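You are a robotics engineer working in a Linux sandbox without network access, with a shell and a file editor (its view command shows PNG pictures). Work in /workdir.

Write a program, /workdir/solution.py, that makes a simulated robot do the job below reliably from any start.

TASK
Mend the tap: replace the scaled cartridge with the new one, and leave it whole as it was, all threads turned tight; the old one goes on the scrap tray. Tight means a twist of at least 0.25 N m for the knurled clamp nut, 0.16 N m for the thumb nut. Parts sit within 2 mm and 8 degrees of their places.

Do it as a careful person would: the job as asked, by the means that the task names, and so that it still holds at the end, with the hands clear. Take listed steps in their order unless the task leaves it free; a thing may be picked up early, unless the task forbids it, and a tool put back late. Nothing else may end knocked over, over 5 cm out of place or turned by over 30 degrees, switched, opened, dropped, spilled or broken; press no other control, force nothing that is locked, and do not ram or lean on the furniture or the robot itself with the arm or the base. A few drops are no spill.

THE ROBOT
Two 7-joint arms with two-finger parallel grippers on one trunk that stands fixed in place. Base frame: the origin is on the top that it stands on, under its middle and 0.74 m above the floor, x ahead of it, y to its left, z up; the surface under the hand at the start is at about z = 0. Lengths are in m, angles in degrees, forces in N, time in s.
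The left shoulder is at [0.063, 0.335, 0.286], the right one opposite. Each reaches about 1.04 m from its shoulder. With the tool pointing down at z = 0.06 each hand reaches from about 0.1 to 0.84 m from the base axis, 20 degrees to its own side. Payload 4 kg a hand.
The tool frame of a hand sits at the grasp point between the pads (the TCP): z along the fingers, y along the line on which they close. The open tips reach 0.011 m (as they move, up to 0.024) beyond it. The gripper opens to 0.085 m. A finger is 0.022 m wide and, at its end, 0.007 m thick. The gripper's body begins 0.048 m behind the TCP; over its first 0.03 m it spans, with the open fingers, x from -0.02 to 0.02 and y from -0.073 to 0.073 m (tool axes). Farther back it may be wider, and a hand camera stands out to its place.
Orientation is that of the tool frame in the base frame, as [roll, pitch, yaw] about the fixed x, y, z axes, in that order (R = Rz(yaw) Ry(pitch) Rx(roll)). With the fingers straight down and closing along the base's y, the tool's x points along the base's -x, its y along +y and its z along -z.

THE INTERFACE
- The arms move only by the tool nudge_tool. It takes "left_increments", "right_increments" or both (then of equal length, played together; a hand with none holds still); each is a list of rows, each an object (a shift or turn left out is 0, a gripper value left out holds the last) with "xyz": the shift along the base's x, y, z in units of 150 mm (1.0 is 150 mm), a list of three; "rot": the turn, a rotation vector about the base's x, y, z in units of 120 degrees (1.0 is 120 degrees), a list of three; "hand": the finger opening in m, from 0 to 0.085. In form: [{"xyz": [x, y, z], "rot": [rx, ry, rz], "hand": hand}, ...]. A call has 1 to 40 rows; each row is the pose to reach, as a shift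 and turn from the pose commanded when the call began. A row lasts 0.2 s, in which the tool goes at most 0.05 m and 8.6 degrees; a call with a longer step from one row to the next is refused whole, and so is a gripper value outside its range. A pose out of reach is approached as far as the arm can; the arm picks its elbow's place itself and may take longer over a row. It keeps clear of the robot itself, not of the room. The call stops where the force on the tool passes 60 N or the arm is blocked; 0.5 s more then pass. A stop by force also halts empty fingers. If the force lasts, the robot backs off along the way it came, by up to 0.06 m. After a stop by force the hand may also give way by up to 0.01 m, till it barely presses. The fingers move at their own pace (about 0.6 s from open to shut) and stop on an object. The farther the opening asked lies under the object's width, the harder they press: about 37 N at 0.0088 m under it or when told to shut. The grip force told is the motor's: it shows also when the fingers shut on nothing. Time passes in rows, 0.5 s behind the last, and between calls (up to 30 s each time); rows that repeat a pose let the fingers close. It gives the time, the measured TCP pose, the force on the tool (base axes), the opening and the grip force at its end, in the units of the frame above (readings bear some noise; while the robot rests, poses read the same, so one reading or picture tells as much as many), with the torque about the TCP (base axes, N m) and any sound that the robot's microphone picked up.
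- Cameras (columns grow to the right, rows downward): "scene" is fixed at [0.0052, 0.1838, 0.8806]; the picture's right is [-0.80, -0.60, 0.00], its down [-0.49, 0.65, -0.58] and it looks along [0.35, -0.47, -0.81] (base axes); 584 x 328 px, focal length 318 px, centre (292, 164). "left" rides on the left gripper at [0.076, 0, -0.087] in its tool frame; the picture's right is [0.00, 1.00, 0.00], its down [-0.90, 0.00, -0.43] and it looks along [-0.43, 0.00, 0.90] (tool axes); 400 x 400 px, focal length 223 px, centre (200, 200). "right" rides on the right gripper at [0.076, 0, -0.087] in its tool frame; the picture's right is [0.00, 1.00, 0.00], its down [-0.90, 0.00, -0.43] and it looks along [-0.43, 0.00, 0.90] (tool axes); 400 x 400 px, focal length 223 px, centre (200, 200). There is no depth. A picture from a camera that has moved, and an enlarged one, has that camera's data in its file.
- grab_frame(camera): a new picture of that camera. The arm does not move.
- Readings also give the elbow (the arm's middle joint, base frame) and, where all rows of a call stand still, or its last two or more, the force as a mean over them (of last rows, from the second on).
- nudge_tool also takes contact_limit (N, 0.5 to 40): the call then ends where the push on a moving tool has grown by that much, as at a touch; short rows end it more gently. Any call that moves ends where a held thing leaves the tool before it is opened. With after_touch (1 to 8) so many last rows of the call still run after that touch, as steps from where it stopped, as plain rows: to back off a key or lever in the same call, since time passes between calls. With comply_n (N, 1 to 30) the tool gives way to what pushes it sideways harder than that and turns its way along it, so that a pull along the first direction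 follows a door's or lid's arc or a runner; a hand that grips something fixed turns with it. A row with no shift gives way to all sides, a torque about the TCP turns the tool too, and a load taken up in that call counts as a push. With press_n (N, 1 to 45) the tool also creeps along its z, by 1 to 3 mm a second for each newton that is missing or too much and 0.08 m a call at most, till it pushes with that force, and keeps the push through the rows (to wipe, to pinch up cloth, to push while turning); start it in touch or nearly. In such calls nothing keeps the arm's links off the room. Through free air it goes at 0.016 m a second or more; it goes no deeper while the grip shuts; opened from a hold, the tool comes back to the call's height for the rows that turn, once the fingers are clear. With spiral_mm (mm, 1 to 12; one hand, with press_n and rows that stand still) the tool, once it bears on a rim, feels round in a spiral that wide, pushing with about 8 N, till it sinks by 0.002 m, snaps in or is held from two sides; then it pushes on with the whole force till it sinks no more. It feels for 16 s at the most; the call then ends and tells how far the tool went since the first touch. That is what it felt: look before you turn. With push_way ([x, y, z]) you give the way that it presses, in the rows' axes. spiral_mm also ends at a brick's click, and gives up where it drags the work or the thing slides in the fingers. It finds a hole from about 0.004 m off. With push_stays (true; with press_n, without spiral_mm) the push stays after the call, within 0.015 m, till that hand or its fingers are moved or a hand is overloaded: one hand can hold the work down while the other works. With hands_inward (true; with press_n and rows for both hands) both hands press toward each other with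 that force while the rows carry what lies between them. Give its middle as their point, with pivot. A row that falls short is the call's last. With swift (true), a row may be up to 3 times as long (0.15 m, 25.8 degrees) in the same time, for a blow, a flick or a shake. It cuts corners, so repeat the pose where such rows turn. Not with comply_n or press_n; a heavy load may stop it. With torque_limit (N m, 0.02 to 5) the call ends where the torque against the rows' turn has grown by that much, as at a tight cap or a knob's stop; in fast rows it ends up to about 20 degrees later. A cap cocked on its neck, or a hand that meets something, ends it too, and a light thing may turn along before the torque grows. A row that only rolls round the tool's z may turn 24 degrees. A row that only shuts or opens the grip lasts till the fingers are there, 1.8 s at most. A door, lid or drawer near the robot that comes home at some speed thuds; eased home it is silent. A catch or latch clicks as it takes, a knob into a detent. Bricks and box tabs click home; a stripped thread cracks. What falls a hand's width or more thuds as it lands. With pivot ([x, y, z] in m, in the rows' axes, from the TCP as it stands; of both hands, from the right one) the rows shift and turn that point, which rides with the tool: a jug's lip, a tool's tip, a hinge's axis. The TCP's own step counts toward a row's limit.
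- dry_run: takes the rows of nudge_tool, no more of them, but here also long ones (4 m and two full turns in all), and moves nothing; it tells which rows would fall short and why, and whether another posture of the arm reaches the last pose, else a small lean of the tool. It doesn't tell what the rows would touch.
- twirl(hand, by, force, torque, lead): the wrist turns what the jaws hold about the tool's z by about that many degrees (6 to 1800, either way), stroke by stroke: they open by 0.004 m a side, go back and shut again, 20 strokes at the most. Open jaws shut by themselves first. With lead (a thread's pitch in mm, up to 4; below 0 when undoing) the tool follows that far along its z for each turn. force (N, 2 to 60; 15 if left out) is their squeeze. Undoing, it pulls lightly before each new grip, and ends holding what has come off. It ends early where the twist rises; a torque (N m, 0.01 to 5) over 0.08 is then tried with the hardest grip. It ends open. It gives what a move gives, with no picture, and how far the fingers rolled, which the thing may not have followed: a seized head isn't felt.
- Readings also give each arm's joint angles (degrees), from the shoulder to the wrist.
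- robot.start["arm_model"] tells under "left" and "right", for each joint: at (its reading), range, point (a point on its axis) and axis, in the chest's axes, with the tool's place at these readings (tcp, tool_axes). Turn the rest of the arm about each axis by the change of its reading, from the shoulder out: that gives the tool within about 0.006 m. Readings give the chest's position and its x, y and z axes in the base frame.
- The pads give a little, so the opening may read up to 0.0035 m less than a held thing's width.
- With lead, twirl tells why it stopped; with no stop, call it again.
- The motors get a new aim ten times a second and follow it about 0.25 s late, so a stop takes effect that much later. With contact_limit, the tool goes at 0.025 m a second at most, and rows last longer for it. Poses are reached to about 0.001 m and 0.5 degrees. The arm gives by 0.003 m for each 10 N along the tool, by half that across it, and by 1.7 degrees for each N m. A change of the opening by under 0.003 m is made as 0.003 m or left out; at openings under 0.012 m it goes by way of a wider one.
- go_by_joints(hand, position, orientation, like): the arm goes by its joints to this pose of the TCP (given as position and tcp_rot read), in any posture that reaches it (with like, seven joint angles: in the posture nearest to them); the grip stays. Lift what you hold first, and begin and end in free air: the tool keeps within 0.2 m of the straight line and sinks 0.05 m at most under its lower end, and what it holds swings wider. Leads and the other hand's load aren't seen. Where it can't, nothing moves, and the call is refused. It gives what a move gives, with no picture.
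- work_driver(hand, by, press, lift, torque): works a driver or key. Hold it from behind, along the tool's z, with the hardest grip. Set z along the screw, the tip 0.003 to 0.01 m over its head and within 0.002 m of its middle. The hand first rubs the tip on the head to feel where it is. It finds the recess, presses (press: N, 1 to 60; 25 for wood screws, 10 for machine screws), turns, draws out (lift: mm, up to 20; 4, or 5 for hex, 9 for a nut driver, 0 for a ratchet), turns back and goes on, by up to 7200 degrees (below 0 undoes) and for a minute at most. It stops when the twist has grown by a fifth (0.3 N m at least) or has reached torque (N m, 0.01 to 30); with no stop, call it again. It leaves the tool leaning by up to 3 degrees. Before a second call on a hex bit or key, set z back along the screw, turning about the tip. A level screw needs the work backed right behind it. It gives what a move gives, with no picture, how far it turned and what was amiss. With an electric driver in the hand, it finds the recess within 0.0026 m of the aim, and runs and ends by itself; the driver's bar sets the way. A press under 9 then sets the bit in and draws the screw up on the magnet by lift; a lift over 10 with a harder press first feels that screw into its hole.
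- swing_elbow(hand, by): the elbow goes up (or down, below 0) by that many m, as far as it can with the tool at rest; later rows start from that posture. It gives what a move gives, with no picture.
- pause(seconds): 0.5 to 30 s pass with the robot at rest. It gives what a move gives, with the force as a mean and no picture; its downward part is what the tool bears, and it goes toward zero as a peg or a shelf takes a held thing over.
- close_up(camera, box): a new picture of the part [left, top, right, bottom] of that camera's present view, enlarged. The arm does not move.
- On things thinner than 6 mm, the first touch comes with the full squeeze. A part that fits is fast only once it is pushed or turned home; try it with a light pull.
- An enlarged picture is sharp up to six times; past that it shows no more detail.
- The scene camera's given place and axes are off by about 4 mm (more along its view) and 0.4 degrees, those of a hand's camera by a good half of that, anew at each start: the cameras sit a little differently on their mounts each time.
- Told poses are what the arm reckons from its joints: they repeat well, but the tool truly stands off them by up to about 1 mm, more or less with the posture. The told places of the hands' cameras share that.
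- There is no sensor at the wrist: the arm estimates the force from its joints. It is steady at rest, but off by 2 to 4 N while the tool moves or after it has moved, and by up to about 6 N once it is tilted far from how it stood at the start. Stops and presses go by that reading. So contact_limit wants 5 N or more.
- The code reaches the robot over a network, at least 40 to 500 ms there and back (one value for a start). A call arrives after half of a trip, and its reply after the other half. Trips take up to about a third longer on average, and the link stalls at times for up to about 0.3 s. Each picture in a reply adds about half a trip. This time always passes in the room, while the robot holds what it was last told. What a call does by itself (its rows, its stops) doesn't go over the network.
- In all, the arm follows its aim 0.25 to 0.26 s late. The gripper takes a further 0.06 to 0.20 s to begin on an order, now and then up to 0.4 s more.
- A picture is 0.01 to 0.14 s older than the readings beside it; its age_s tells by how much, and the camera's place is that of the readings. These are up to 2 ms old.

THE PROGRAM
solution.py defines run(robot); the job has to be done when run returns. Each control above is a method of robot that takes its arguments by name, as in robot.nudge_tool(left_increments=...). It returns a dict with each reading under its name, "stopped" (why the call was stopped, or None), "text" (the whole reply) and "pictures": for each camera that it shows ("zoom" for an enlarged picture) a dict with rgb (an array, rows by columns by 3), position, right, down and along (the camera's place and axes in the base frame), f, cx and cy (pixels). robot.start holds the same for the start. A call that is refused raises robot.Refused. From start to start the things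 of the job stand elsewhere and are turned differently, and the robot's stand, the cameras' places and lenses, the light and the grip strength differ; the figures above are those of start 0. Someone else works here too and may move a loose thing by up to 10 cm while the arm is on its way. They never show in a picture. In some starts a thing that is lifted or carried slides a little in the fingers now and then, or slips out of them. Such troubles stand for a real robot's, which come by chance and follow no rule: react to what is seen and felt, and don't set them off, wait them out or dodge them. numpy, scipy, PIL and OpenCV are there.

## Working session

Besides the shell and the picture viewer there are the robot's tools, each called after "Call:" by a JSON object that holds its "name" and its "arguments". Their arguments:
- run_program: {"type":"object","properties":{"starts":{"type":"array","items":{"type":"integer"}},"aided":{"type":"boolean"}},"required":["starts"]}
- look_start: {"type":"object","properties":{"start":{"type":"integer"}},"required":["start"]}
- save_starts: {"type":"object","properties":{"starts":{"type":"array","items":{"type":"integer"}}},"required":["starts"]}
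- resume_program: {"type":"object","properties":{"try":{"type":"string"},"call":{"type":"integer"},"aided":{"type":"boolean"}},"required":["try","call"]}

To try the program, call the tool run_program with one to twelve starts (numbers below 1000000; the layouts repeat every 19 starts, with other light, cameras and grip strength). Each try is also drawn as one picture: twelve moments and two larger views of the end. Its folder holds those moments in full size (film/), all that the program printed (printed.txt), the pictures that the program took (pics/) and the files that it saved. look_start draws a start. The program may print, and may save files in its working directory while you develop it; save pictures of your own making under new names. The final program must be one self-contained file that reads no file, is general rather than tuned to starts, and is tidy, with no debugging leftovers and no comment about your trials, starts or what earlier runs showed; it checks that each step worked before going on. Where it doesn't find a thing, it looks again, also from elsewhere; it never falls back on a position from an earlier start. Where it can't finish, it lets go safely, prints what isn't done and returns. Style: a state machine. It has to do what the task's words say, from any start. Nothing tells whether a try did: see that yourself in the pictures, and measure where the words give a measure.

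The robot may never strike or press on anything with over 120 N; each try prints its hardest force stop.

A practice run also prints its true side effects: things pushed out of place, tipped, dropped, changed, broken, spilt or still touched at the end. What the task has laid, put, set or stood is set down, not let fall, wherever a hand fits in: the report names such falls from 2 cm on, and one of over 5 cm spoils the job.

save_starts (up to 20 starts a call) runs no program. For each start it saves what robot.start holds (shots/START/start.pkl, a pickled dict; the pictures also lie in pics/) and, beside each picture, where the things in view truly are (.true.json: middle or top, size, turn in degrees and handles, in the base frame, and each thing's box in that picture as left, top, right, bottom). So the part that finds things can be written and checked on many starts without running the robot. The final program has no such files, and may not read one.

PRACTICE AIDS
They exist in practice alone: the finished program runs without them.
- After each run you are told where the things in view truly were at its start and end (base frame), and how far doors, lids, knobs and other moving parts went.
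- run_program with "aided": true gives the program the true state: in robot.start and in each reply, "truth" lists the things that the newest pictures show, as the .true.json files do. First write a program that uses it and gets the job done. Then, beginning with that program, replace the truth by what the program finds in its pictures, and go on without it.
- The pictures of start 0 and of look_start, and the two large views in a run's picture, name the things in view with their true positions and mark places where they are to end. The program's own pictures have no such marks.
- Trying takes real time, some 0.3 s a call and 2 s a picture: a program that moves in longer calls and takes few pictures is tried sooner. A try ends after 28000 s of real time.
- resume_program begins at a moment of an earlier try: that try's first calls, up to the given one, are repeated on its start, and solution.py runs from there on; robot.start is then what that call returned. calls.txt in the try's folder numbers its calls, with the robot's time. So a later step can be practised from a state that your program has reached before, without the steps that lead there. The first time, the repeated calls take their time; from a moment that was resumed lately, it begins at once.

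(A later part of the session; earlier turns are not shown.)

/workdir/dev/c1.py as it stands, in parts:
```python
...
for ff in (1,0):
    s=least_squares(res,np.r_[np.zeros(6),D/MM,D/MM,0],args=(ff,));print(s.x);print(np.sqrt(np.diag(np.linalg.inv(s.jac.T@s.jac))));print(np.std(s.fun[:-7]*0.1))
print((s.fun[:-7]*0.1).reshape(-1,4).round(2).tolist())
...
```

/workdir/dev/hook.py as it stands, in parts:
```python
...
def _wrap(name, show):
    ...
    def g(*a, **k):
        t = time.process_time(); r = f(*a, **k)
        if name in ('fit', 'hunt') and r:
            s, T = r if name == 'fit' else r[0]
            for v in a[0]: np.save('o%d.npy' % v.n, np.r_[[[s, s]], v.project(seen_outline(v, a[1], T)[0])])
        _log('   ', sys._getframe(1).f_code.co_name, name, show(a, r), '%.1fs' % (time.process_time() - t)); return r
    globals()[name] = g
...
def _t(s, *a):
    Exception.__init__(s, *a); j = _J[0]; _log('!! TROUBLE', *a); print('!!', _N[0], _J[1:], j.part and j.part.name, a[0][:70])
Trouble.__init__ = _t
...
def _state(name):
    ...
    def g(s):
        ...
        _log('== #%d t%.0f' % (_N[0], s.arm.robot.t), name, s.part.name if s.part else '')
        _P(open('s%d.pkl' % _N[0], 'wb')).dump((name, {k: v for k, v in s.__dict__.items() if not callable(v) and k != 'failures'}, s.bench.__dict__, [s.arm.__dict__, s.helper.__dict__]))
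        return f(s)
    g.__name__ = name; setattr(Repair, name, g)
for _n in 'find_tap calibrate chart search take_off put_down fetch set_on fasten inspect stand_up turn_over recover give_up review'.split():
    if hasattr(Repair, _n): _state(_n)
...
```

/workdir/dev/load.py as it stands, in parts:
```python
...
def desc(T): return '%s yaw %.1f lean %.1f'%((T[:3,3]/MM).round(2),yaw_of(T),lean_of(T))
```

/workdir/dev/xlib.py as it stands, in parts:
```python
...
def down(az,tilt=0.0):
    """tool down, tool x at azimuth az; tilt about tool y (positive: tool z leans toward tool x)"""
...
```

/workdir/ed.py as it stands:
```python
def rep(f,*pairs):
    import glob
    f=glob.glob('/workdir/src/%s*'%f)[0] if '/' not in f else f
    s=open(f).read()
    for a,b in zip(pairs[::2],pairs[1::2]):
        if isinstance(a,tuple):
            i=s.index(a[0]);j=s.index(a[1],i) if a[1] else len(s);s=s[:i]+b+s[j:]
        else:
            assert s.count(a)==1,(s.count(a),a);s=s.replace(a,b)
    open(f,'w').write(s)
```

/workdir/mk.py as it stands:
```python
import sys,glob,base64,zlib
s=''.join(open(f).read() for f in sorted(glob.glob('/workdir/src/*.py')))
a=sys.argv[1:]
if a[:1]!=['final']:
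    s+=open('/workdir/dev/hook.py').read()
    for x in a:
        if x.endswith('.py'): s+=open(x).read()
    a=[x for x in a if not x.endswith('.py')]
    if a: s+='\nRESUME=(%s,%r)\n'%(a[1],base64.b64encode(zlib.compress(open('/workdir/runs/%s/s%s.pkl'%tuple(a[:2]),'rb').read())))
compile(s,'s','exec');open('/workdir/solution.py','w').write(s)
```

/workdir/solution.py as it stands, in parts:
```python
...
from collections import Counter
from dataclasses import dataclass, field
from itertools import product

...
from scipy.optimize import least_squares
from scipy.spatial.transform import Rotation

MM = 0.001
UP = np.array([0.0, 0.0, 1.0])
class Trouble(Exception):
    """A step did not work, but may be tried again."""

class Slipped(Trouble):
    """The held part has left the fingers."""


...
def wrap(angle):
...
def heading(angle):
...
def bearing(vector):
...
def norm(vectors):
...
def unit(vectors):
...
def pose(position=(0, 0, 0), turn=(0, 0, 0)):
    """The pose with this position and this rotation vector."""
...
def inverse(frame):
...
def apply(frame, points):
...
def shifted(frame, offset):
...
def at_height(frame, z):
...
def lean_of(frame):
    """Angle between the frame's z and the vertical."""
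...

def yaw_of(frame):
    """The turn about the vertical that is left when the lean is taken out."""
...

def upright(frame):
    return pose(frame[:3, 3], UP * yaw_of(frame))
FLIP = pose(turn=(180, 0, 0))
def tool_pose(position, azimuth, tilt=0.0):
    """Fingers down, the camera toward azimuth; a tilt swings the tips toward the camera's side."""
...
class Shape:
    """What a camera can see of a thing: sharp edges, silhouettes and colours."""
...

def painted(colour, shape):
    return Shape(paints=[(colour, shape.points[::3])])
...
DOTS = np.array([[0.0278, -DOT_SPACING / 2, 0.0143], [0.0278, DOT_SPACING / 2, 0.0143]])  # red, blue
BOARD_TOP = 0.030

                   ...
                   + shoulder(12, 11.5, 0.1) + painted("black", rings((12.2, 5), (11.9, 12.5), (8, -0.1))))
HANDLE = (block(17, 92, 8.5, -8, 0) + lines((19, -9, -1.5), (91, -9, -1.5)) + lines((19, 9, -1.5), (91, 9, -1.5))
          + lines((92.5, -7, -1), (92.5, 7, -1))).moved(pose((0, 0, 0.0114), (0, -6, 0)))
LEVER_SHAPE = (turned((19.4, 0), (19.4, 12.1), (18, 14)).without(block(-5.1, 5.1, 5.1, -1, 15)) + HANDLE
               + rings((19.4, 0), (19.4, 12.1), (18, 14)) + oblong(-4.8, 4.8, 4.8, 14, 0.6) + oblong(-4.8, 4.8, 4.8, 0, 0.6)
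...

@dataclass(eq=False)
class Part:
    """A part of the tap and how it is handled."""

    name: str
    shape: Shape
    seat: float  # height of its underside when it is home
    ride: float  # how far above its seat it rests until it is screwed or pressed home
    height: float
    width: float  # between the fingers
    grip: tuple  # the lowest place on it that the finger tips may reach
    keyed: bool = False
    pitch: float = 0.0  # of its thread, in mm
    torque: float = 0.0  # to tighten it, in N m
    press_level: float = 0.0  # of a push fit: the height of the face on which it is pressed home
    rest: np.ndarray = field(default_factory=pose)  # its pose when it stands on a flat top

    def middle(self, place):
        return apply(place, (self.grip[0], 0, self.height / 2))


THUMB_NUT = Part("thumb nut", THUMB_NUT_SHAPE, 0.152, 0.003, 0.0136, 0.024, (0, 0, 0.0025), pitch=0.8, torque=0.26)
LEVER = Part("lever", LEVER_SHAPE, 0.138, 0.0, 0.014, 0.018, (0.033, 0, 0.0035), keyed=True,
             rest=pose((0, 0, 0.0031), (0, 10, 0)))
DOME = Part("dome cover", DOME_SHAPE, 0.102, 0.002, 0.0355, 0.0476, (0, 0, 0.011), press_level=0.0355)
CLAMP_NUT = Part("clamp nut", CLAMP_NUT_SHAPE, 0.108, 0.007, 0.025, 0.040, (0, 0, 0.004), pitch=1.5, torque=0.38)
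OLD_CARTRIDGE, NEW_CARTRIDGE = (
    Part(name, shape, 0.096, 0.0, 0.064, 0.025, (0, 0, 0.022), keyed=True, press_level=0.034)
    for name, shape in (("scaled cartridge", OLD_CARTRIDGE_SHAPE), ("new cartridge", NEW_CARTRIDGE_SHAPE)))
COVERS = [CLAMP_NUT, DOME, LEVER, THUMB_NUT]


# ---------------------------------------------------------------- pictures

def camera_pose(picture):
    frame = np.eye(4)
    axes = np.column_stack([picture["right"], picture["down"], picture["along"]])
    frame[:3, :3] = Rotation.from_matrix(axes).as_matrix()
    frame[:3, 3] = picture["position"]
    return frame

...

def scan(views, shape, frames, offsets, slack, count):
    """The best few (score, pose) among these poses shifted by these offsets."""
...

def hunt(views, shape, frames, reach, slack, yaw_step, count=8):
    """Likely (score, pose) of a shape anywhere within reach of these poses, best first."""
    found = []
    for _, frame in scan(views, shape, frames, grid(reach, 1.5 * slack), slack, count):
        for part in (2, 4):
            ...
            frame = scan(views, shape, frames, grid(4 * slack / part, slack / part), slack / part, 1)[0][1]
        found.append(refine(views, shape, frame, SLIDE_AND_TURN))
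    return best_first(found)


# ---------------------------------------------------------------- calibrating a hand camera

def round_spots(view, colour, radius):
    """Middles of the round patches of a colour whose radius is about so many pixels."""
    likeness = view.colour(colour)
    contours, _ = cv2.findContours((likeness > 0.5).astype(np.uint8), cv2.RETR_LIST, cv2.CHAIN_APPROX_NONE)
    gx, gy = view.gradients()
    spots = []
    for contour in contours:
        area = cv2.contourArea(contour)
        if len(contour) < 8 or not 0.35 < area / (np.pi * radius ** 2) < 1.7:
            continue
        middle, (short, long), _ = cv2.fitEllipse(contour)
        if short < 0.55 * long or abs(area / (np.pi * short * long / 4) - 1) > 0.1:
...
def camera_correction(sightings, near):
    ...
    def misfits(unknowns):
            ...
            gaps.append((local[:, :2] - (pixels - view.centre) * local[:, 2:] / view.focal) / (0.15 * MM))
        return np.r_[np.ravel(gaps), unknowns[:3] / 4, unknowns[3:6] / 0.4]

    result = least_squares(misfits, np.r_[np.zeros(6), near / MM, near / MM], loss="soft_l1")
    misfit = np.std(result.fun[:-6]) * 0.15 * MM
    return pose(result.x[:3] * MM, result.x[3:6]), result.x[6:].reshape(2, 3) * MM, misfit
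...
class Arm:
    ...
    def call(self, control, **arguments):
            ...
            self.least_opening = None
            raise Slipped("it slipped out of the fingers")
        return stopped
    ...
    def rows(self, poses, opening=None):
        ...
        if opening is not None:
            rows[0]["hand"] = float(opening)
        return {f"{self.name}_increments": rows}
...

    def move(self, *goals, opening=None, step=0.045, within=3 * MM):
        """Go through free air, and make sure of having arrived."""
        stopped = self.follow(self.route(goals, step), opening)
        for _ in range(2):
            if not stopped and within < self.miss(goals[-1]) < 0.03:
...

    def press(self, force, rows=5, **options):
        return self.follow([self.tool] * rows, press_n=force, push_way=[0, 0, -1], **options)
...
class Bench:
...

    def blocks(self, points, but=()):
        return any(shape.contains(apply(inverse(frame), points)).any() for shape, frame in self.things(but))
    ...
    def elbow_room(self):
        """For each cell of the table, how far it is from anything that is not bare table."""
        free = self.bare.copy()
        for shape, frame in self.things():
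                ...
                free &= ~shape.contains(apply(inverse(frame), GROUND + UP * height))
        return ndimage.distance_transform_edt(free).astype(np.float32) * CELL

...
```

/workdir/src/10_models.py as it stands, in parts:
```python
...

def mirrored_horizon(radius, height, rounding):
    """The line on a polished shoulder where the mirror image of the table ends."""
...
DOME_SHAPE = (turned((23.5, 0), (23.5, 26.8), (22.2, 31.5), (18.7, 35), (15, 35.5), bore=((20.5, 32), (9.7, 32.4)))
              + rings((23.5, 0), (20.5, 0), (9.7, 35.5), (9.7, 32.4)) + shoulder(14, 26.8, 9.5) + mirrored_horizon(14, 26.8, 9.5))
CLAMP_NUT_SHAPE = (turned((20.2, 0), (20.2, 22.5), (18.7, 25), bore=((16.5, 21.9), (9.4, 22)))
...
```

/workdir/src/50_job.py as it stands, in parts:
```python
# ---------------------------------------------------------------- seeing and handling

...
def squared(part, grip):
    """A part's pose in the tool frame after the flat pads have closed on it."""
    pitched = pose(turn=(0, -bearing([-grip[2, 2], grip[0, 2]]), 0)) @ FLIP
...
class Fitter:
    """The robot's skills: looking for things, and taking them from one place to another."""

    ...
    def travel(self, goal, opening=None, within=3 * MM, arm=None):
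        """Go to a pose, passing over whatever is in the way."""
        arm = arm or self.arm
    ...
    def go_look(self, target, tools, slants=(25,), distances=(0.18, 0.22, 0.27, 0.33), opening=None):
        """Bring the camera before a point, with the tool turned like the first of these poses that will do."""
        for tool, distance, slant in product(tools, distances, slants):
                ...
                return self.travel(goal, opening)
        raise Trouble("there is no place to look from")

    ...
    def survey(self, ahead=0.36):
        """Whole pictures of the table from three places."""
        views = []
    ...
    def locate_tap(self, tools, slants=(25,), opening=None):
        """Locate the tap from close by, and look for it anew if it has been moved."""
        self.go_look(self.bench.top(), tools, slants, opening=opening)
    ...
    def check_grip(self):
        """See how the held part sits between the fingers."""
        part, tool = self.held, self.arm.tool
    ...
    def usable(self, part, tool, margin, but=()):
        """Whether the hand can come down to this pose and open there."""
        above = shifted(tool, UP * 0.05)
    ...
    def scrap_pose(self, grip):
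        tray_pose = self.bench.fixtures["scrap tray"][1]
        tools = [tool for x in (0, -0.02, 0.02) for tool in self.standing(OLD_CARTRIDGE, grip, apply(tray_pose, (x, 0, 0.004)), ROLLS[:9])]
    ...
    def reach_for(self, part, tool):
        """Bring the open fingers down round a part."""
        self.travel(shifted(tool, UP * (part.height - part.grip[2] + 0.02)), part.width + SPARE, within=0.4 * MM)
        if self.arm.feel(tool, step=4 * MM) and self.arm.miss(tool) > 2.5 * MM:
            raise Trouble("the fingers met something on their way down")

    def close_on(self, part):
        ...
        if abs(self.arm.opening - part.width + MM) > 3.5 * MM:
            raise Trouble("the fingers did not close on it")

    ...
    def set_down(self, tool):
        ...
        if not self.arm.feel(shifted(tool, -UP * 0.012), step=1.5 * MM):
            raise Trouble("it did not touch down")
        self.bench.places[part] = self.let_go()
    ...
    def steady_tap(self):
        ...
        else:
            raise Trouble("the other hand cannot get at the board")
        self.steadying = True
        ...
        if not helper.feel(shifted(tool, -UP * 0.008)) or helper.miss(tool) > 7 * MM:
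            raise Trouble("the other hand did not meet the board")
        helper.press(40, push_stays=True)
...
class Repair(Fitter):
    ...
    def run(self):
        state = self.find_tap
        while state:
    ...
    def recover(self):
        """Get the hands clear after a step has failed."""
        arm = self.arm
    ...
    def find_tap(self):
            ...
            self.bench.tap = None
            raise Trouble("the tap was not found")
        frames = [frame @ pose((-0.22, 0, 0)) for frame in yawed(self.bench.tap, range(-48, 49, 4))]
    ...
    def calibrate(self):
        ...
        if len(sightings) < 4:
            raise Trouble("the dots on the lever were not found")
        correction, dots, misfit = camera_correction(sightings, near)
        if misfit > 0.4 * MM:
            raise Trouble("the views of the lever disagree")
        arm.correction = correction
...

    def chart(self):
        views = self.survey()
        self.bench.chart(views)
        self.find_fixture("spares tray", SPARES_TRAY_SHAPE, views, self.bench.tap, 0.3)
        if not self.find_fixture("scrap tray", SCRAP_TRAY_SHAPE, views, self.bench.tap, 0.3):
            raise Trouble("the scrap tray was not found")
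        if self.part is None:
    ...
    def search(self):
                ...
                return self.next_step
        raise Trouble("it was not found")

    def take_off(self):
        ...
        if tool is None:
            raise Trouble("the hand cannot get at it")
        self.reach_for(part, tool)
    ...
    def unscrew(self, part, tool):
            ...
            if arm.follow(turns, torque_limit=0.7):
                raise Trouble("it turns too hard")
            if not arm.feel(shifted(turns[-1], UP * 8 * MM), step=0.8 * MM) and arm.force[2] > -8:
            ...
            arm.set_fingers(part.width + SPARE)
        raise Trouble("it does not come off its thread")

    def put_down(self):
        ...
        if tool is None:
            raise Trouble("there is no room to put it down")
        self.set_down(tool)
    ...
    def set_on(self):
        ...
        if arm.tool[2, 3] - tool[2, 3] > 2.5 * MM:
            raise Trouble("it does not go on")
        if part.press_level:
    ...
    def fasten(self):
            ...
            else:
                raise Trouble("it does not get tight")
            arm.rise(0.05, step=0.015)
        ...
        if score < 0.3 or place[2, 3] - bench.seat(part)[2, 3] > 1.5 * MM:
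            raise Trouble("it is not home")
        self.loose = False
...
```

```bash
cd /workdir && cp -r src /tmp/src_old && python - <<'E'
from ed import rep
rep('10',('def mirrored_horizon','def painted('),'',' + mirrored_horizon(14, 26.8, 9.5))',')',
('@dataclass(eq=False)\nclass Part',None),'''@dataclass(eq=False)
class Part:
    """A part of the tap and how it is handled."""

    name: str
    shape: Shape
    seat: float  # height of its underside when it is home
    height: float
    width: float  # between the fingers
    grip: tuple  # the lowest place on it that the finger tips may reach
    leans: tuple = (0, 90, 180)  # the turns about its y at which it rests on a flat top, the upright one first
    ride: float = 0.0  # how far above its seat it rests until it is screwed or pressed home
    keyed: bool = False
    push_fit: bool = False
    pitch: float = 0.0  # of its thread, in mm
    torque: float = 0.0  # to tighten it, in N m

    def middle(self, place):
        return apply(place, (self.grip[0], 0, self.height / 2))

    def levels(self, place):
        return apply(place, self.shape.points)[:, 2]

    def laid(self, frame, spot):
        """The part turned like this frame, resting with its middle over a spot."""
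        return shifted(frame, spot - np.r_[self.middle(frame)[:2], self.levels(frame).min()])

    def lies(self, step):
        """Every way in which it can rest over the origin, in steps of so much yaw."""
        frames = [pose(turn=(0, lean, 0)) for lean in self.leans]
        if self is LEVER:
            frames += [pose(turn=(0, 6.5, 0)) @ pose(turn=(roll, 0, 0)) for roll in (-90, 90)]
        return [self.laid(each, np.zeros(3)) for frame in frames
                for each in yawed(frame, range(0, 360, step) if self.keyed or on_its_side(frame) else [0])]


THUMB_NUT = Part("thumb nut", THUMB_NUT_SHAPE, 0.152, 0.014, 0.024, (0, 0, 0.0025), ride=0.003, pitch=0.8, torque=0.26)
LEVER = Part("lever", LEVER_SHAPE, 0.138, 0.014, 0.018, (0.033, 0, 0.0035), (10, 183.5), keyed=True)
DOME = Part("dome cover", DOME_SHAPE, 0.102, 0.0355, 0.0476, (0, 0, 0.011), ride=0.002, push_fit=True)
CLAMP_NUT = Part("clamp nut", CLAMP_NUT_SHAPE, 0.108, 0.025, 0.040, (0, 0, 0.004), ride=0.005, pitch=1.5, torque=0.38)
OLD_CARTRIDGE, NEW_CARTRIDGE = (
    Part(name, shape, 0.096, 0.064, 0.025, (0, 0, 0.022), (0, 90), keyed=True, push_fit=True)
    for name, shape in (("scaled cartridge", OLD_CARTRIDGE_SHAPE), ("new cartridge", NEW_CARTRIDGE_SHAPE)))
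COVERS = [CLAMP_NUT, DOME, LEVER, THUMB_NUT]
MENDED = [NEW_CARTRIDGE] + COVERS
HANDLE_END = np.array([0.075, 0, 0.0153])
SPINDLE_TOP, COLLAR_TOP = 0.160, 0.116
''',
('HANDLE = (','LEVER_SHAPE'),'''HANDLE = (block(17, 92, 8.5, -8, 0) + lines((19, -9, -1.5), (91, -9, -1.5)) + lines((19, 9, -1.5), (91, 9, -1.5))
          + lines((92.5, -7, -1), (92.5, 7, -1)) + lines((91, -2, -8), (91, 2, -8))).moved(pose((0, 0, 0.0114), (0, -6, 0)))
''')
rep('00','def yaw_of(','''def on_its_side(frame):
    return 45 < lean_of(frame) < 135


def yaw_of(''',('class Slipped','# ------'),'',('def upright(','FLIP ='),'',
'from scipy.spatial.transform','from scipy.spatial import KDTree\nfrom scipy.spatial.transform')
rep('22','''def hunt(views, shape, frames, reach, slack, yaw_step, count=8):
    """Likely (score, pose) of a shape anywhere within reach of these poses, best first."""''',
'''def hunt(views, shape, frames, offsets, slack, yaw_step, count=8):
    """Likely (score, pose) of a shape near these poses shifted by these offsets, best first."""''','frames, grid(reach, 1.5 * slack), slack','frames, offsets, slack',
'''        found.append(refine(views, shape, frame, SLIDE_AND_TURN))
    return best_first(found)
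''','''        found.append(refine(views, shape, frame, SLIDE_AND_TURN))
    return best_first(found)


def fit_leaning(views, part, frame):
    """The best (score, pose) of a part that may lean any way from a rough pose."""
    middle = pose(part.middle(pose()))
    for step, slack in ((20, 2 * MM), (14, 1.6 * MM), (9, 1.2 * MM), (5, 0.8 * MM)):
        frames = [frame @ middle @ pose(turn=turn) @ inverse(middle) for turn in grid(step, step)]
        offsets = np.array(list(product(range(-3, 4), repeat=3))) * 1.3 * slack
        frame = scan(views, part.shape, frames, offsets, slack, 1)[0][1]
    return fit(views, part.shape, spun(part, frame), grid(MM, MM), FREE)


def spun(part, frame):
    return [frame @ pose(turn=UP * spin) for spin in (range(0, 360, 8) if part.keyed else [0])]
''')
rep('25','''unknowns[:3] / 4, unknowns[3:6] / 0.4]''','''unknowns[:3] / 4, unknowns[3:6] / 0.4, (dots[:, 2].mean() - near[2]) / (0.5 * MM)]''','fun[:-6]','fun[:-7]')
rep('30','raise Slipped(','raise Trouble(',
'''    def move(self, *goals, opening=None, step=0.045, within=3 * MM):
        """Go through free air, and make sure of having arrived."""
''','''    def move(self, *goals, opening=None, step=0.045, within=3 * MM):
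        """Go through free air, and make sure of having arrived."""
        step = min(step, 0.028) if self.least_opening else step
''',
'''    def press(self''','''    def twist(self, angle, step, limit, pitch=0.0):
        """Turn about the vertical, following a thread; tells whether the torque grew to the limit."""
        angles = np.linspace(0, angle, round(abs(angle) / step) + 1)[1:]
        poses = [shifted(turned_by(self.tool, UP * each), UP * each / 360 * pitch * MM) for each in angles]
        return bool(self.follow(poses, torque_limit=limit))

    def press(self''')
rep('40',('    def blocks(','    def chart('),'''    def fills(self, points, but=()):
        """Which points lie inside something."""
        return np.any([shape.contains(apply(inverse(frame), points)) for shape, frame in self.things(but)], axis=0)

    def has_room(self, tool, opening, margin, but=()):
        points = apply(tool, hand_points(opening, margin))
        return points[:, 2].min() > -1.5 * margin and not self.fills(np.maximum(points, (-9, -9, 7 * MM)), but).any()

    def floor(self, points):
        """The points of the table, tray or board that lie under these points."""
        ground = np.asarray(points) * (1, 1, 0)
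        heights = [height * self.fills(ground + UP * (height - 0.5 * MM), self.places) for height in (TRAY_FLOOR, BOARD_TOP)]
        return ground + np.max(heights, axis=0)[..., None] * UP

    def open_spots(self, around, reach, eye):
        """Spots near a point where a small thing could lie and be seen from a place."""
        spots = self.floor(around + grid(reach, 4 * MM))
        rays = spots[:, None] + UP * 0.012 + np.arange(0, 0.16, 0.015)[:, None] * unit(eye - spots)[:, None]
        return spots[~self.fills(rays).any(1)]

'''
,('        free = self.bare.copy()','        return ndimage.dist'),'''        free = self.bare & ~self.fills(GROUND + UP * 0.003) & ~self.fills(GROUND + UP * 0.01)
''')
rep('10','BOARD_TOP = 0.030','BOARD_TOP, TRAY_FLOOR = 0.030, 0.004')
E
rm src/50_job.py
cat > src/50_skills.py <<'E'
# ---------------------------------------------------------------- seeing and handling

SEEN, FOUND = 0.24, 0.33  # the least score of a fit that confirms a place, and of one that finds a lost part
MARGINS = (0.012, 0.005, 0.001)
ROLLS = sorted(range(-140, 141, 20), key=abs)
LEAST_TILT, MOST_TILT = -40, 66  # of a hand whose tips are at the table
PAD = 0.008  # from the finger tips to the middle of the grip
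SPARE = 0.016  # how much wider than a part the fingers open


def pinch(part, point, azimuth, tilt, lowest=0.0):
    """The tool pose with the middle of the grip at a point, or so far over it that the tips stay above a height."""
    tool = tool_pose(point, azimuth, tilt)
    tool = at_height(tool, max(point[2], lowest + PAD * abs(tool[2, 2]) + 0.011 * abs(tool[2, 0])))
    return tool @ pose(UP * (PAD - tip_reach(part.width)))


def upright_tilt(grip):
    """The tool's tilt at which a held part is upright."""
    return bearing([-grip[2, 2], grip[0, 2]])


def squared(part, grip):
    """A part's pose in the tool frame after the flat pads have closed on it."""
    pitched = pose(turn=(0, -upright_tilt(grip), 0)) @ FLIP
    spin = yaw_of(inverse(pitched) @ grip)
    return shifted(pitched @ pose(turn=UP * (180 * round(spin / 180) if part is LEVER else spin)), grip[:3, 3] * (1, 0, 1))


def resting_tilt(part, grip):
    """The most upright way in which the hand can lay a held part down: its index in part.leans, and the tool's tilt."""
    senses = [np.sign(grip[1, 1])] if part is LEVER else [1, -1]
    options = [(index, wrap(upright_tilt(grip) + sense * lean)) for index, lean in enumerate(part.leans) for sense in senses]
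    index, tilt = min(options, key=lambda option: abs(option[1] - np.clip(option[1], LEAST_TILT - 6, MOST_TILT + 6)))
    return index, float(np.clip(tilt, LEAST_TILT, MOST_TILT))


def lift_to_clear(part, place, tool):
    """How far the hand has to rise for its tips to be well above a part."""
    return part.levels(place).max() + 0.018 - apply(tool, hand_points(part.width, 0))[:, 2].min()


def first(options):
    return next(iter(options), None)


class Fitter:
    """The robot's skills: looking for things, and taking them from one place to another."""

    def __init__(self, robot):
        self.arm, self.helper = sorted((Arm(robot, name) for name in ("left", "right")), key=lambda arm: abs(arm.tool[1, 3]))
        self.bench = Bench()
        self.held, self.grip = None, None  # the part in the fingers and its pose in the tool frame
        self.steadying = False

    # ---- getting about

    def travel(self, goal, opening=None, within=3 * MM, arm=None):
        """Go to a pose, passing over whatever is in the way."""
        arm = arm or self.arm
        points = hand_points(max(arm.opening, opening or 0), 0.014)
        if self.held and arm is self.arm:
            load = apply(self.grip, self.held.shape.points[::6])
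            points = np.vstack([points] + [load + (x, y, 0.014) for x, y in product((-0.012, 0.012), repeat=2)])

        def blocked(tool):
            placed = apply(arm.drawn_in(tool), points)
            return placed[:, 2].min() < 0 or self.bench.fills(placed).any()

        way = [arm.tool] + arm.route([goal], 0.035)
        heights = []
        for tool in way:
            while tool[2, 3] < 0.4 and blocked(tool):
                tool = shifted(tool, UP * 0.015)
            heights.append(tool[2, 3])
        lifts = np.array(heights) - [tool[2, 3] for tool in way]
        heights = np.maximum(heights, ndimage.maximum_filter1d(np.where(lifts > 0, heights, 0), 3))
        way = [arm.drawn_in(at_height(tool, height)) for tool, height in zip(way, heights)]
        arm.move(*way, goal, opening=opening, within=within)

    def rest(self, arm):
        side = np.sign(arm.shoulder[1])
        goal = tool_pose((0.17, side * 0.64, 0.38), side * 70)
        aside = np.array([0.38, side * 0.45, 0.38])
        if arm.miss(goal) > 0.02:
            roll = np.clip(arm.azimuth - arm.bearing_to(aside), -130, 130)
            self.travel(tool_pose(aside, arm.bearing_to(aside) + roll), within=0.02, arm=arm)
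            self.travel(goal, OPEN, within=0.02, arm=arm)

    def upright_tools(self, point, rolls=ROLLS, tilts=(0, 20, 40, -20)):
        return [tool_pose(point, self.arm.bearing_to(point) + roll, tilt) for tilt in tilts for roll in rolls]

    def go_look(self, target, tools, slants=(25,), distances=(0.18, 0.22, 0.27, 0.33), opening=None):
        """Bring the camera before a point, with the tool turned like the first of these poses that will do."""
        for tool, distance, slant in product(tools, distances, slants):
            goal = self.arm.viewpoint(target, tool, distance, slant)
            lower = shifted(goal, -UP * (0.045 if self.held else 0.02))
            if self.arm.suits(goal) and self.bench.has_room(lower, OPEN, 0.01) and self.arm.reaches(goal):
                self.travel(goal, opening)
                return True
        return False

    # ---- looking

    def survey(self, ahead=0.36):
        """Whole pictures of the table from three places."""
        views = []
        for across in np.sign(self.arm.shoulder[1]) * np.array([0.22, 0.03, -0.16]):
            self.travel(self.arm.drawn_in(tool_pose((ahead, across, 0.37), 0)), None if self.held else OPEN, within=0.02)
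            views.append(self.arm.look())
        return views

    def two_views(self, target, size):
        """Enlarged pictures of a point from both sides, as far as the arm gets there."""
        sides = sorted(((70, 40, 100, 10), (-70, -40, -100, -10)), key=lambda rolls: -rolls[0] * self.arm.roll(self.arm.tool))
        return [self.arm.look(target, size) for rolls in sides
                if self.go_look(target, self.upright_tools(target, rolls), (25, 45), opening=OPEN)]

    def find_tray(self, name, shape, views, around, reach):
        frames = [frame for tile in grid(reach - 0.1, 0.2) for frame in yawed(pose(around * (1, 1, 0) + tile), range(0, 180, 12))]
        score, frame = hunt(views, shape, frames, grid(0.11, 9 * MM), 6 * MM, 12)[0]
        if score > 0.2:
            self.bench.fixtures[name] = shape, frame
        return score > 0.2

    def check_scrap_tray(self, tools):
        spot = self.bench.fixtures["scrap tray"][1][:3, 3]
        self.go_look(spot, tools + self.upright_tools(spot), (0,), (0.25, 0.3, 0.35))
        if not self.find_tray("scrap tray", SCRAP_TRAY_SHAPE, [self.arm.look()], spot, 0.1):
            self.bench.charted = False
            raise Trouble("the scrap tray is not where it was")

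    def check_tap(self):
        """Locate the tap's board and then its top from where the hand is; tells how many of the two were seen."""
        bench = self.bench
        score, board = hunt([self.arm.look()], BOARD_SHAPE, yawed(bench.tap, (-8, -4, 0, 4, 8)), grid(0.02, 4 * MM), 3 * MM, 4, 3)[0]
        if score < SEEN:
            return 0
        bench.tap = board
        score, tap = fit([self.arm.look(bench.top(), 0.085)], bench.top_shape(), [board], grid(5 * MM, MM), SLIDE)
        if score < 0.2:
            return 1
        bench.tap = tap
        return 2

    def locate_tap(self, tools, slants=(25,), opening=None):
        """Locate the tap from close by, and look for it anew if it has been moved."""
        for enough in (2, 1):
            top = self.bench.top()
            if self.go_look(top, tools + self.upright_tools(top), slants, opening=opening) and self.check_tap() >= enough:
                return
            frames = yawed(self.bench.tap, range(-60, 61, 6))
            self.bench.tap = hunt(self.survey(), BOARD_SHAPE, frames, grid(0.15, 7.5 * MM), 5 * MM, 6)[0][1]
        raise Trouble("the tap is not where it was")

    def check_grip(self):
        """See how the held part sits between the fingers."""
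        part, tool = self.held, self.arm.tool
        place = tool @ self.grip
        view = self.arm.look(apply(place, UP * part.height / 2), max(0.065, 1.5 * part.height, 1.7 * part.width))
        pivot = pose(UP * (tip_reach(part.width) - PAD))
        frames = [tool @ pivot @ pose(turn=(0, pitch, 0)) @ inverse(pivot) @ self.grip for pitch in range(-30, 31, 5)]
        sliding = [np.r_[tool[:3, 0], 0, 0, 0], np.r_[tool[:3, 2], 0, 0, 0], np.r_[0, 0, 0, tool[:3, 1]]]
        across = [np.r_[unit(np.cross(place[:3, 3] - view.eye, tool[:3, 1])), 0, 0, 0]]
        spinning = [np.r_[0, 0, 0, place[:3, 2]], np.r_[tool[:3, 1], 0, 0, 0]] if part.keyed else []
        unmoved = refine([view], part.shape, place, across + spinning)
        slid = fit([view], part.shape, frames, grid(0.014, MM, tool[:3, 0], tool[:3, 2]), sliding + spinning)
        score, place = slid if slid[0] > 1.15 * unmoved[0] else unmoved
        if score > SEEN:
            self.grip = inverse(tool) @ place

    def check_place(self, part, tools, slants=(25,)):
        """Tells whether a part still lies about where it should, and notes just where."""
        place = self.bench.places[part]
        middle = part.middle(place)
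        self.go_look(middle, tools + self.upright_tools(middle), slants, opening=part.width + SPARE)
        view = self.arm.look(middle, 0.13 if part is LEVER else 0.085)
        score, place = fit([view], part.shape, yawed(place, range(-8, 9, 4)), grid(0.012, MM))
        if score > SEEN:
            self.bench.places[part] = place
        return score > SEEN

    def measure(self, part):
        """(score, pose) of a part on top of the tap, seen from two sides."""
        seat = self.bench.seat(part)
        below = sum((other.shape.moved(pose(UP * other.seat)) for other in self.bench.stack if other is not part), BODY_SHAPE)
        seated = replace(part, shape=part.shape + Shape(solids=below.moved(pose(-UP * part.seat)).solids))
        views = self.two_views(apply(seat, UP * (0.6 * part.height + 0.005)), 0.095)
        frames = [shifted(seat, UP * raised) for raised in np.arange(0, 0.03, 1.5 * MM)]
        straight = fit(views, seated.shape, frames, grid(5 * MM, MM), FREE if part.keyed else FREE[:5])
        return straight if straight[0] > FOUND else best_first([straight, fit_leaning(views, seated, straight[1])])[0]

    def examine(self, part, middle):
        """(score, pose) of a part that lies anyhow near a point, seen from two sides."""
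        views = self.two_views(middle, 0.15 if part is LEVER else 0.11)
        spots = self.bench.floor(middle + grid(0.024, 3 * MM))
        place = hunt(views, part.shape, part.lies(12), spots, 2 * MM, 12)[0][1]
        flat = fit(views, part.shape, spun(part, place), grid(MM, MM), FREE[[0, 1, 2, 5]])
        leaning = fit_leaning(views, part, place)
        return leaning if leaning[0] > 1.15 * flat[0] else flat

    def look_round(self, part, around):
        """The pose of a part that lies within 0.12 m of a point, or None."""
        if not self.go_look(around, self.upright_tools(around), (10, 35), (0.3, 0.36, 0.42), OPEN):
            return None
        view = self.arm.look(around, 0.3)
        spots = self.bench.open_spots(around, 0.12, view.eye)
        spots = spots[view.shows(spots)]
        likely = distinct(hunt([view], part.shape, part.lies(15), spots, 2.5 * MM, 15, 12), 0.03) if len(spots) else []
        closer = (self.examine(part, part.middle(place)) for score, place in likely[:2] if score > 0.19)
        return first(place for score, place in closer if score > FOUND and not self.bench.fills(part.middle(place)))

    # ---- choosing grasps and places

    def grasps(self, part, place, tilts):
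        """Tool poses that grip a part across its width, however it lies."""
        lean = lean_of(place)
        point = apply(place, HANDLE_END if part is LEVER and lean > 90 else part.grip + UP * PAD)
        lowest = max(self.bench.floor(point)[2] + 1.5 * MM, apply(place, part.grip)[2] if lean < 45 else 0)
        if part is LEVER or 15 < lean < 165:
            azimuths = bearing(place[:, 0 if part is LEVER else 2]) + np.array([180, 0])
        else:
            azimuths = self.arm.bearing_to(point) + np.array(ROLLS)
        tools = [pinch(part, point, azimuth, tilt, lowest) for tilt in tilts for azimuth in azimuths]
        return [tool for tool in tools if self.arm.suits(tool)]

    def usable(self, part, tool, margin, but=()):
        """Whether the hand can come down to this pose and open there."""
        way = [shifted(tool, UP * lift) for lift in (0.05, 0.025, 0)]
        return (all(self.arm.suits(each) and self.bench.has_room(each, part.width + SPARE, margin, (part, *but)) for each in way[::-1])
                and self.arm.reaches(way[0], tool))

    def first_usable(self, part, tools, but=()):
        return first(tool for margin in MARGINS for tool in tools if self.usable(part, tool, margin, but))

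    def laying(self, part, grip, spot, rolls=ROLLS):
        """Tool poses that lay a held part down over a spot, as upright as the grip allows."""
        tool = tool_pose(spot, 0, resting_tilt(part, grip)[1])
        tool = part.laid(tool @ grip, np.zeros(3)) @ inverse(grip)
        tool = shifted(tool, UP * max(0, 0.5 * MM - apply(tool, hand_points(part.width, 0))[:, 2].min()))
        return [pose(spot, UP * (self.arm.bearing_to(spot) + roll)) @ tool for roll in rolls]

    def scrap_pose(self, grip):
        """A tool pose that lays the old cartridge into the scrap tray, or None."""
        spots = apply(self.bench.fixtures["scrap tray"][1], [(x, 0, TRAY_FLOOR) for x in (0, -0.02, 0.02)])
        return self.first_usable(OLD_CARTRIDGE, [tool for spot in spots for tool in self.laying(OLD_CARTRIDGE, grip, spot, ROLLS[:11])])

    def mounting_pose(self, part, grip):
        """A tool pose that sets a part on the tap, or None."""
        seat = self.bench.seat(part, part.ride)
        tools = [frame @ inverse(grip) for frame in yawed(seat, [0] if part.keyed else range(0, 360, 20))]
        tools = sorted(tools, key=lambda tool: abs(self.arm.roll(tool) - 40)) if abs(upright_tilt(grip)) < 28 else []
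        return self.first_usable(part, tools, ["tap"])

    def parking_poses(self, part, grip):
        """Tool poses that lay a part on bare table, with room round it and not far from the tap."""
        room = self.bench.elbow_room()
        span = norm((GROUND - self.arm.shoulder)[..., :2])
        cost = (norm(GROUND - self.bench.tap[:3, 3]) - 6 * np.minimum(room, 0.085)
                + 3 * np.maximum(np.abs(span - 0.47) - 0.11, 0) + 2 * np.maximum(0.17 - GROUND[..., 0], 0))
        cost[room < 0.025] = np.inf
        hand, load = hand_points(part.width + SPARE, 0), apply(grip, part.shape.points)

        def room_at(points):
            return sample(room, (points[points[:, 2] < 0.04] - GROUND[0, 0])[:, 1::-1] / CELL).min(initial=1)

        for _ in range(120):
            if np.isinf(cost.min()):
                return
            spot = GROUND[np.unravel_index(cost.argmin(), cost.shape)]
            cost[norm(GROUND - spot) < 0.025] = np.inf
            for tool in self.laying(part, grip, spot):
                if room_at(apply(tool, load)) > 0.012 and room_at(apply(tool, hand)) > 0 and self.usable(part, tool, MARGINS[0]):
                    yield tool

    def righting_grasps(self, part, place):
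        """Grasps of a fallen part after which it can be laid down more upright."""
        if part is LEVER:
            return [tool for tool in self.grasps(part, place, (60, 52, -36)) if tool[:3, 2] @ place[:3, 0] < 0]
        now = np.abs(np.array(part.leans) - lean_of(place)).argmin()
        return [tool for tool in self.grasps(part, place, (0, -15, 15, -30, 30, -37, -24, 45, 60, 53))
                if resting_tilt(part, inverse(tool) @ place)[0] < now]

    def holding_pose(self):
        """The other hand's pose for pressing the board down, with a finger on either side of the tap's body."""
        helper, tap = self.helper, self.bench.tap
        side = np.sign((helper.shoulder - self.arm.shoulder) @ tap[:3, 1])
        for margin, tilt, angle in product(MARGINS, (-38, -32), (60, 50, 70, 40, 80, 90, 105, 120)):
            azimuth = yaw_of(tap) + side * (180 - angle)
            tool = tool_pose(tap[:3, 3] + 0.022 * heading(azimuth) + UP * BOARD_TOP, azimuth, tilt) @ pose((-0.011, 0, -0.011))
            way = [backed_off(tool), tool]
            if helper.suits(tool) and all(self.bench.has_room(each, OPEN, margin, ["tap"]) for each in way) and helper.reaches(*way):
                return tool
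        raise Trouble("the other hand cannot get at the board")

    # ---- gripping and letting go

    def reach_for(self, part, place, tool):
        """Bring the open fingers down round a part."""
        self.travel(shifted(tool, UP * lift_to_clear(part, place, tool)), part.width + SPARE, within=0.6 * MM)
        if self.arm.feel(tool, step=4 * MM) and self.arm.miss(tool) > 2.5 * MM:
            raise Trouble("the fingers met something on their way down")

    def close_on(self, part):
        self.arm.set_fingers(0.0)
        if abs(self.arm.opening - part.width) > 4 * MM:
            raise Trouble("the fingers did not close on it")
        self.arm.least_opening = part.width - 6 * MM

    def comes_along(self):
        """Pull lightly on what the fingers grip; tells whether it follows."""
        before = self.arm.force[2]
        resisted = self.arm.feel(shifted(self.arm.tool, UP * 0.01), step=0.8 * MM)
        return not resisted and self.arm.force[2] > min(before, 0) - 8

    def now_holding(self, part, grip):
        self.held, self.grip = part, squared(part, grip)
        self.bench.places.pop(part, None)
        if part in self.bench.stack:
            self.bench.stack.remove(part)

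    def let_go(self):
        """Open the fingers and lift them off the part."""
        part, arm = self.held, self.arm
        self.held = None
        if on_its_side(arm.tool @ self.grip):
            arm.set_fingers(part.width + 4 * MM)
        arm.set_fingers(part.width + SPARE)
        arm.rise(lift_to_clear(part, arm.tool @ self.grip, arm.tool), step=0.015)

    def touch_down(self, tool):
        """Lower the held part till it meets the top that it should meet at this pose."""
        self.travel(shifted(tool, UP * 0.04))
        if self.arm.feel(shifted(tool, UP * 8 * MM), step=4 * MM):
            raise Trouble("it touched down too early")
        if not self.arm.feel(shifted(tool, -UP * 0.012), step=1.5 * MM):
            raise Trouble("it did not touch down")

    def leave_lying(self):
        place = self.arm.tool @ self.grip
        self.bench.places[self.held] = self.held.laid(place, self.bench.floor(self.held.middle(place)))
        self.let_go()

    def steady_tap(self, tool):
        self.steadying = True
        self.travel(backed_off(tool), OPEN, arm=self.helper)
        self.helper.move(shifted(tool, UP * 0.012), step=0.02)
        if not self.helper.feel(shifted(tool, -UP * 0.008)) or self.helper.miss(tool) > 7 * MM:
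            raise Trouble("the other hand did not meet the board")
        self.helper.press(40, push_stays=True)

    def leave_tap(self):
        if self.steadying:
            self.steadying = False
            self.helper.move(shifted(self.helper.tool, UP * 0.012), backed_off(self.helper.tool), step=0.02, within=0.025)
            self.rest(self.helper)


E
python - <<'E'
from ed import rep
rep('50','def first(options)','''def backed_off(tool):
    return shifted(tool, UP * 0.08 + 0.06 * heading(azimuth_of(tool)))


def first(options)''')
E
cat > src/60_job.py <<'E'
# ---------------------------------------------------------------- the job

CALIBRATION_VIEWS = (  # roll, tilt, distance, slant
    (110, 0, 0.18, -3), (90, 0, 0.23, 45), (50, 25, 0.27, 25), (0, 0, 0.18, 25), (0, 20, 0.2, -3),
    (-40, -15, 0.2, 25), (-70, 0, 0.18, -3), (-90, 0, 0.23, 45), (-130, 0, 0.18, 20))
SURVEY_LINES = (0.36, 0.44, 0.28)  # how far ahead the table is surveyed, one for each attempt
STROKE = 240.0  # of the wrist, to undo a nut
MOST_FAILURES, MOST_VISITS = 5, 16  # of one state with one part


class Repair(Fitter):
    """The state machine. Each state is a method that gives the state to follow, or None at the end."""

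    def __init__(self, robot):
        super().__init__(robot)
        self.troubles = (Trouble, robot.Refused)
        self.part = None  # the part that the present state deals with
        self.loose = False  # whether the topmost part on the tap has yet to be fastened
        self.askew = None  # the pose of the topmost part, if it has to come off again
        self.regrip = False  # whether the held part is to be put down and taken anew
        self.missing = {}  # the parts to look for, with where they were last
        self.failures, self.visits = Counter(), Counter()

    def run(self):
        state = self.find_tap
        while state:
            step = state.__name__, self.part
            self.visits[step] += state != self.recover
            if self.failures[step] >= MOST_FAILURES or self.visits[step] > MOST_VISITS:
                state = self.give_up
            try:
                state = state()
            except self.troubles as trouble:
                print(f"{step[0]}{f' ({self.part.name})' if self.part else ''}: {trouble}")
                self.failures[step] += 1
                state = self.recover

    def failed(self, state):
        return self.failures[state.__name__, self.part]

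    def choose(self, state, part=None):
        self.part = part
        return state

    def next_state(self):
        """The state that the bench, as it is now, calls for."""
        bench, stack = self.bench, self.bench.stack
        if bench.tap is None:
            return self.choose(self.find_tap)
        if not bench.charted:
            return self.choose(self.chart)
        wanted = first(MENDED[len(stack):]) if bench.in_scrap_tray(OLD_CARTRIDGE) else OLD_CARTRIDGE
        if self.held:
            ready = self.held is wanted and wanted in MENDED and not self.regrip
            return self.choose(self.set_on if ready else self.put_down, self.held)
        if self.missing:
            return self.choose(self.search, first(self.missing))
        if OLD_CARTRIDGE in stack or self.askew is not None:
            return self.choose(self.take_off, stack[-1])
        if self.loose:
            return self.choose(self.fasten, stack[-1])
        return self.choose(self.fetch if wanted else self.inspect, wanted)

    def lose(self, part, last):
        """Note that a part is not known to be where it was."""
        self.missing[part] = last[:3, 3]
        self.bench.places.pop(part, None)
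        if part in self.bench.stack:
            self.bench.stack.remove(part)
            self.askew, self.loose = None, False

    # ---- getting to know the bench

    def find_tap(self):
        self.rest(self.helper)
        views = self.survey(SURVEY_LINES[(self.visits["find_tap", None] - 1) % 3])
        frames = [frame for x, y in product((0.2, 0.4, 0.6), (-0.4, -0.2, 0, 0.2, 0.4))
                  for frame in yawed(pose((x, y, 0)), range(90, 270, 9))]
        for _, tap in distinct(hunt(views, WHOLE_TAP_SHAPE, frames, grid(0.1, 9 * MM), 6 * MM, 9, 16), 0.02)[:3]:
            near = apply(tap, DOTS.mean(0) + UP * LEVER.seat)
            self.travel(self.arm.drawn_in(self.arm.viewpoint(near, self.upright_tools(near)[0], 0.33)), within=0.02)
            if lever_dots(self.arm.look(near, 0.1), near) is not None:
                break
        else:
            raise Trouble("the tap was not found")
        frames = [frame @ pose((-0.22, 0, 0)) for frame in yawed(tap, range(-48, 49, 4))]
        score, leaflet = hunt(views, LEAFLET_SHAPE, frames, grid(0.16, 0.012), 8 * MM, 4)[0]
        if score > 0.2:
            self.bench.fixtures["leaflet"] = LEAFLET_SHAPE, leaflet
        self.arm, self.helper = sorted((self.arm, self.helper), key=lambda arm: abs(norm(tap[:2, 3] - arm.shoulder[:2]) - 0.53))
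        self.rest(self.helper)
        self.bench.tap = tap
        return self.calibrate

    def calibrate(self):
        """Find how the camera sits on its mount, from views of the lever's dots."""
        arm, bench = self.arm, self.bench
        near = apply(bench.seat(LEVER), DOTS.mean(0))
        sightings = []
        try:
            for roll, tilt, distance, slant in CALIBRATION_VIEWS:
                tools = self.upright_tools(near, [roll + 7 * self.failed(self.calibrate)], [tilt])
                if self.go_look(near, tools, [slant], [distance], OPEN):
                    view = arm.look(near, 0.07)
                    sightings += [(view, pixels) for pixels in [lever_dots(view, near)] if pixels is not None]
        finally:
            tap, bench.tap = bench.tap, None
        if len(sightings) < 4:
            raise Trouble("the dots on the lever were not found")
        correction, dots, misfit = camera_correction(sightings, near)
        if misfit > 0.4 * MM:
            raise Trouble("the views of the lever disagree")
        arm.correction, bench.tap = correction, shifted(tap, dots.mean(0) - near)
        return self.next_state()

    def chart(self):
        """Find the trays and the bare parts of the table."""
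        bench = self.bench
        views = self.survey(SURVEY_LINES[self.failed(self.chart) % 3])
        bench.chart(views)
        self.find_tray("spares tray", SPARES_TRAY_SHAPE, views, bench.top(), 0.3)
        if not self.find_tray("scrap tray", SCRAP_TRAY_SHAPE, views, bench.top(), 0.3):
            raise Trouble("the scrap tray was not found")
        if NEW_CARTRIDGE not in [self.held, *bench.stack, *bench.places, *self.missing]:
            self.lose(NEW_CARTRIDGE, bench.fixtures.get("spares tray", (None, bench.tap))[1])
        bench.charted = True
        return self.next_state()

    def search(self):
        """Look for a part: on the tap if it was last there, then on the table in ever wider circles."""
        part, bench, last = self.part, self.bench, self.missing[self.part]
        if norm((last - bench.top())[:2]) < 0.06:
            self.locate_tap([], opening=OPEN)
            score, place = self.measure(part)
            if score > FOUND:
                bench.stack.append(part)
                self.askew = place
                del self.missing[part]
                return self.next_state()
        attempt = self.failed(self.search)
        tiles = sorted(grid(0.6, 0.2) + 0.07 * attempt * heading(45), key=norm)
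        spots = [spot for spot in last * (1, 1, 0) + np.array(tiles[:9 + 8 * attempt]) if spot[0] > -0.05]
        place = first(place for place in (self.look_round(part, spot) for spot in spots) if place is not None)
        if place is None:
            bench.charted = False
            raise Trouble("it was not found")
        bench.places[part] = place
        del self.missing[part]
        return self.next_state()

    # ---- taking apart

    def take_off(self):
        part, arm, bench = self.part, self.arm, self.bench
        if self.askew is None:
            self.locate_tap(self.removal_grasps(part, bench.seat(part))[:1], opening=part.width + SPARE)
        place = bench.seat(part) if self.askew is None else self.askew
        hold = self.holding_pose() if part.push_fit else None
        tool = self.first_usable(part, self.removal_grasps(part, place, hold), ["tap"])
        if tool is None:
            raise Trouble("the hand cannot get at it")
        try:
            self.reach_for(part, place, tool)
            if part.pitch:
                arm.move(tool, within=0.5 * MM)
            self.close_on(part)
            grip = inverse(arm.tool) @ place
            if part.pitch:
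                self.unscrew(part, tool)
            elif not self.comes_along():
                if hold is None:
                    raise Trouble("it sticks")
                self.steady_tap(hold)
        finally:
            self.lose(part, place)
        del self.missing[part]
        self.now_holding(part, grip)
        arm.rise(0.02, step=2 * MM)
        arm.rise(max((SPINDLE_TOP if bench.stack else COLLAR_TOP) + 0.012 - (arm.tool @ grip)[2, 3], 2 * MM), step=0.01)
        self.leave_tap()
        return self.next_state()

    def removal_grasps(self, part, place, hold=None):
        """Grasps of a part on the tap, the best first."""
        if part is LEVER:
            return sorted(self.grasps(part, place, (0, -10, 10, -20, 20)), key=lambda tool: tool[:3, 0] @ place[:3, 0] > 0)
        upright = self.grasps(part, place, [0])
        if hold is None:
            return sorted(upright, key=lambda tool: abs(self.arm.roll(tool) + (STROKE / 2 if part.pitch else 0)))
        other_hand = KDTree(apply(hold, hand_points(OPEN, 0)))

        def gap(tool):
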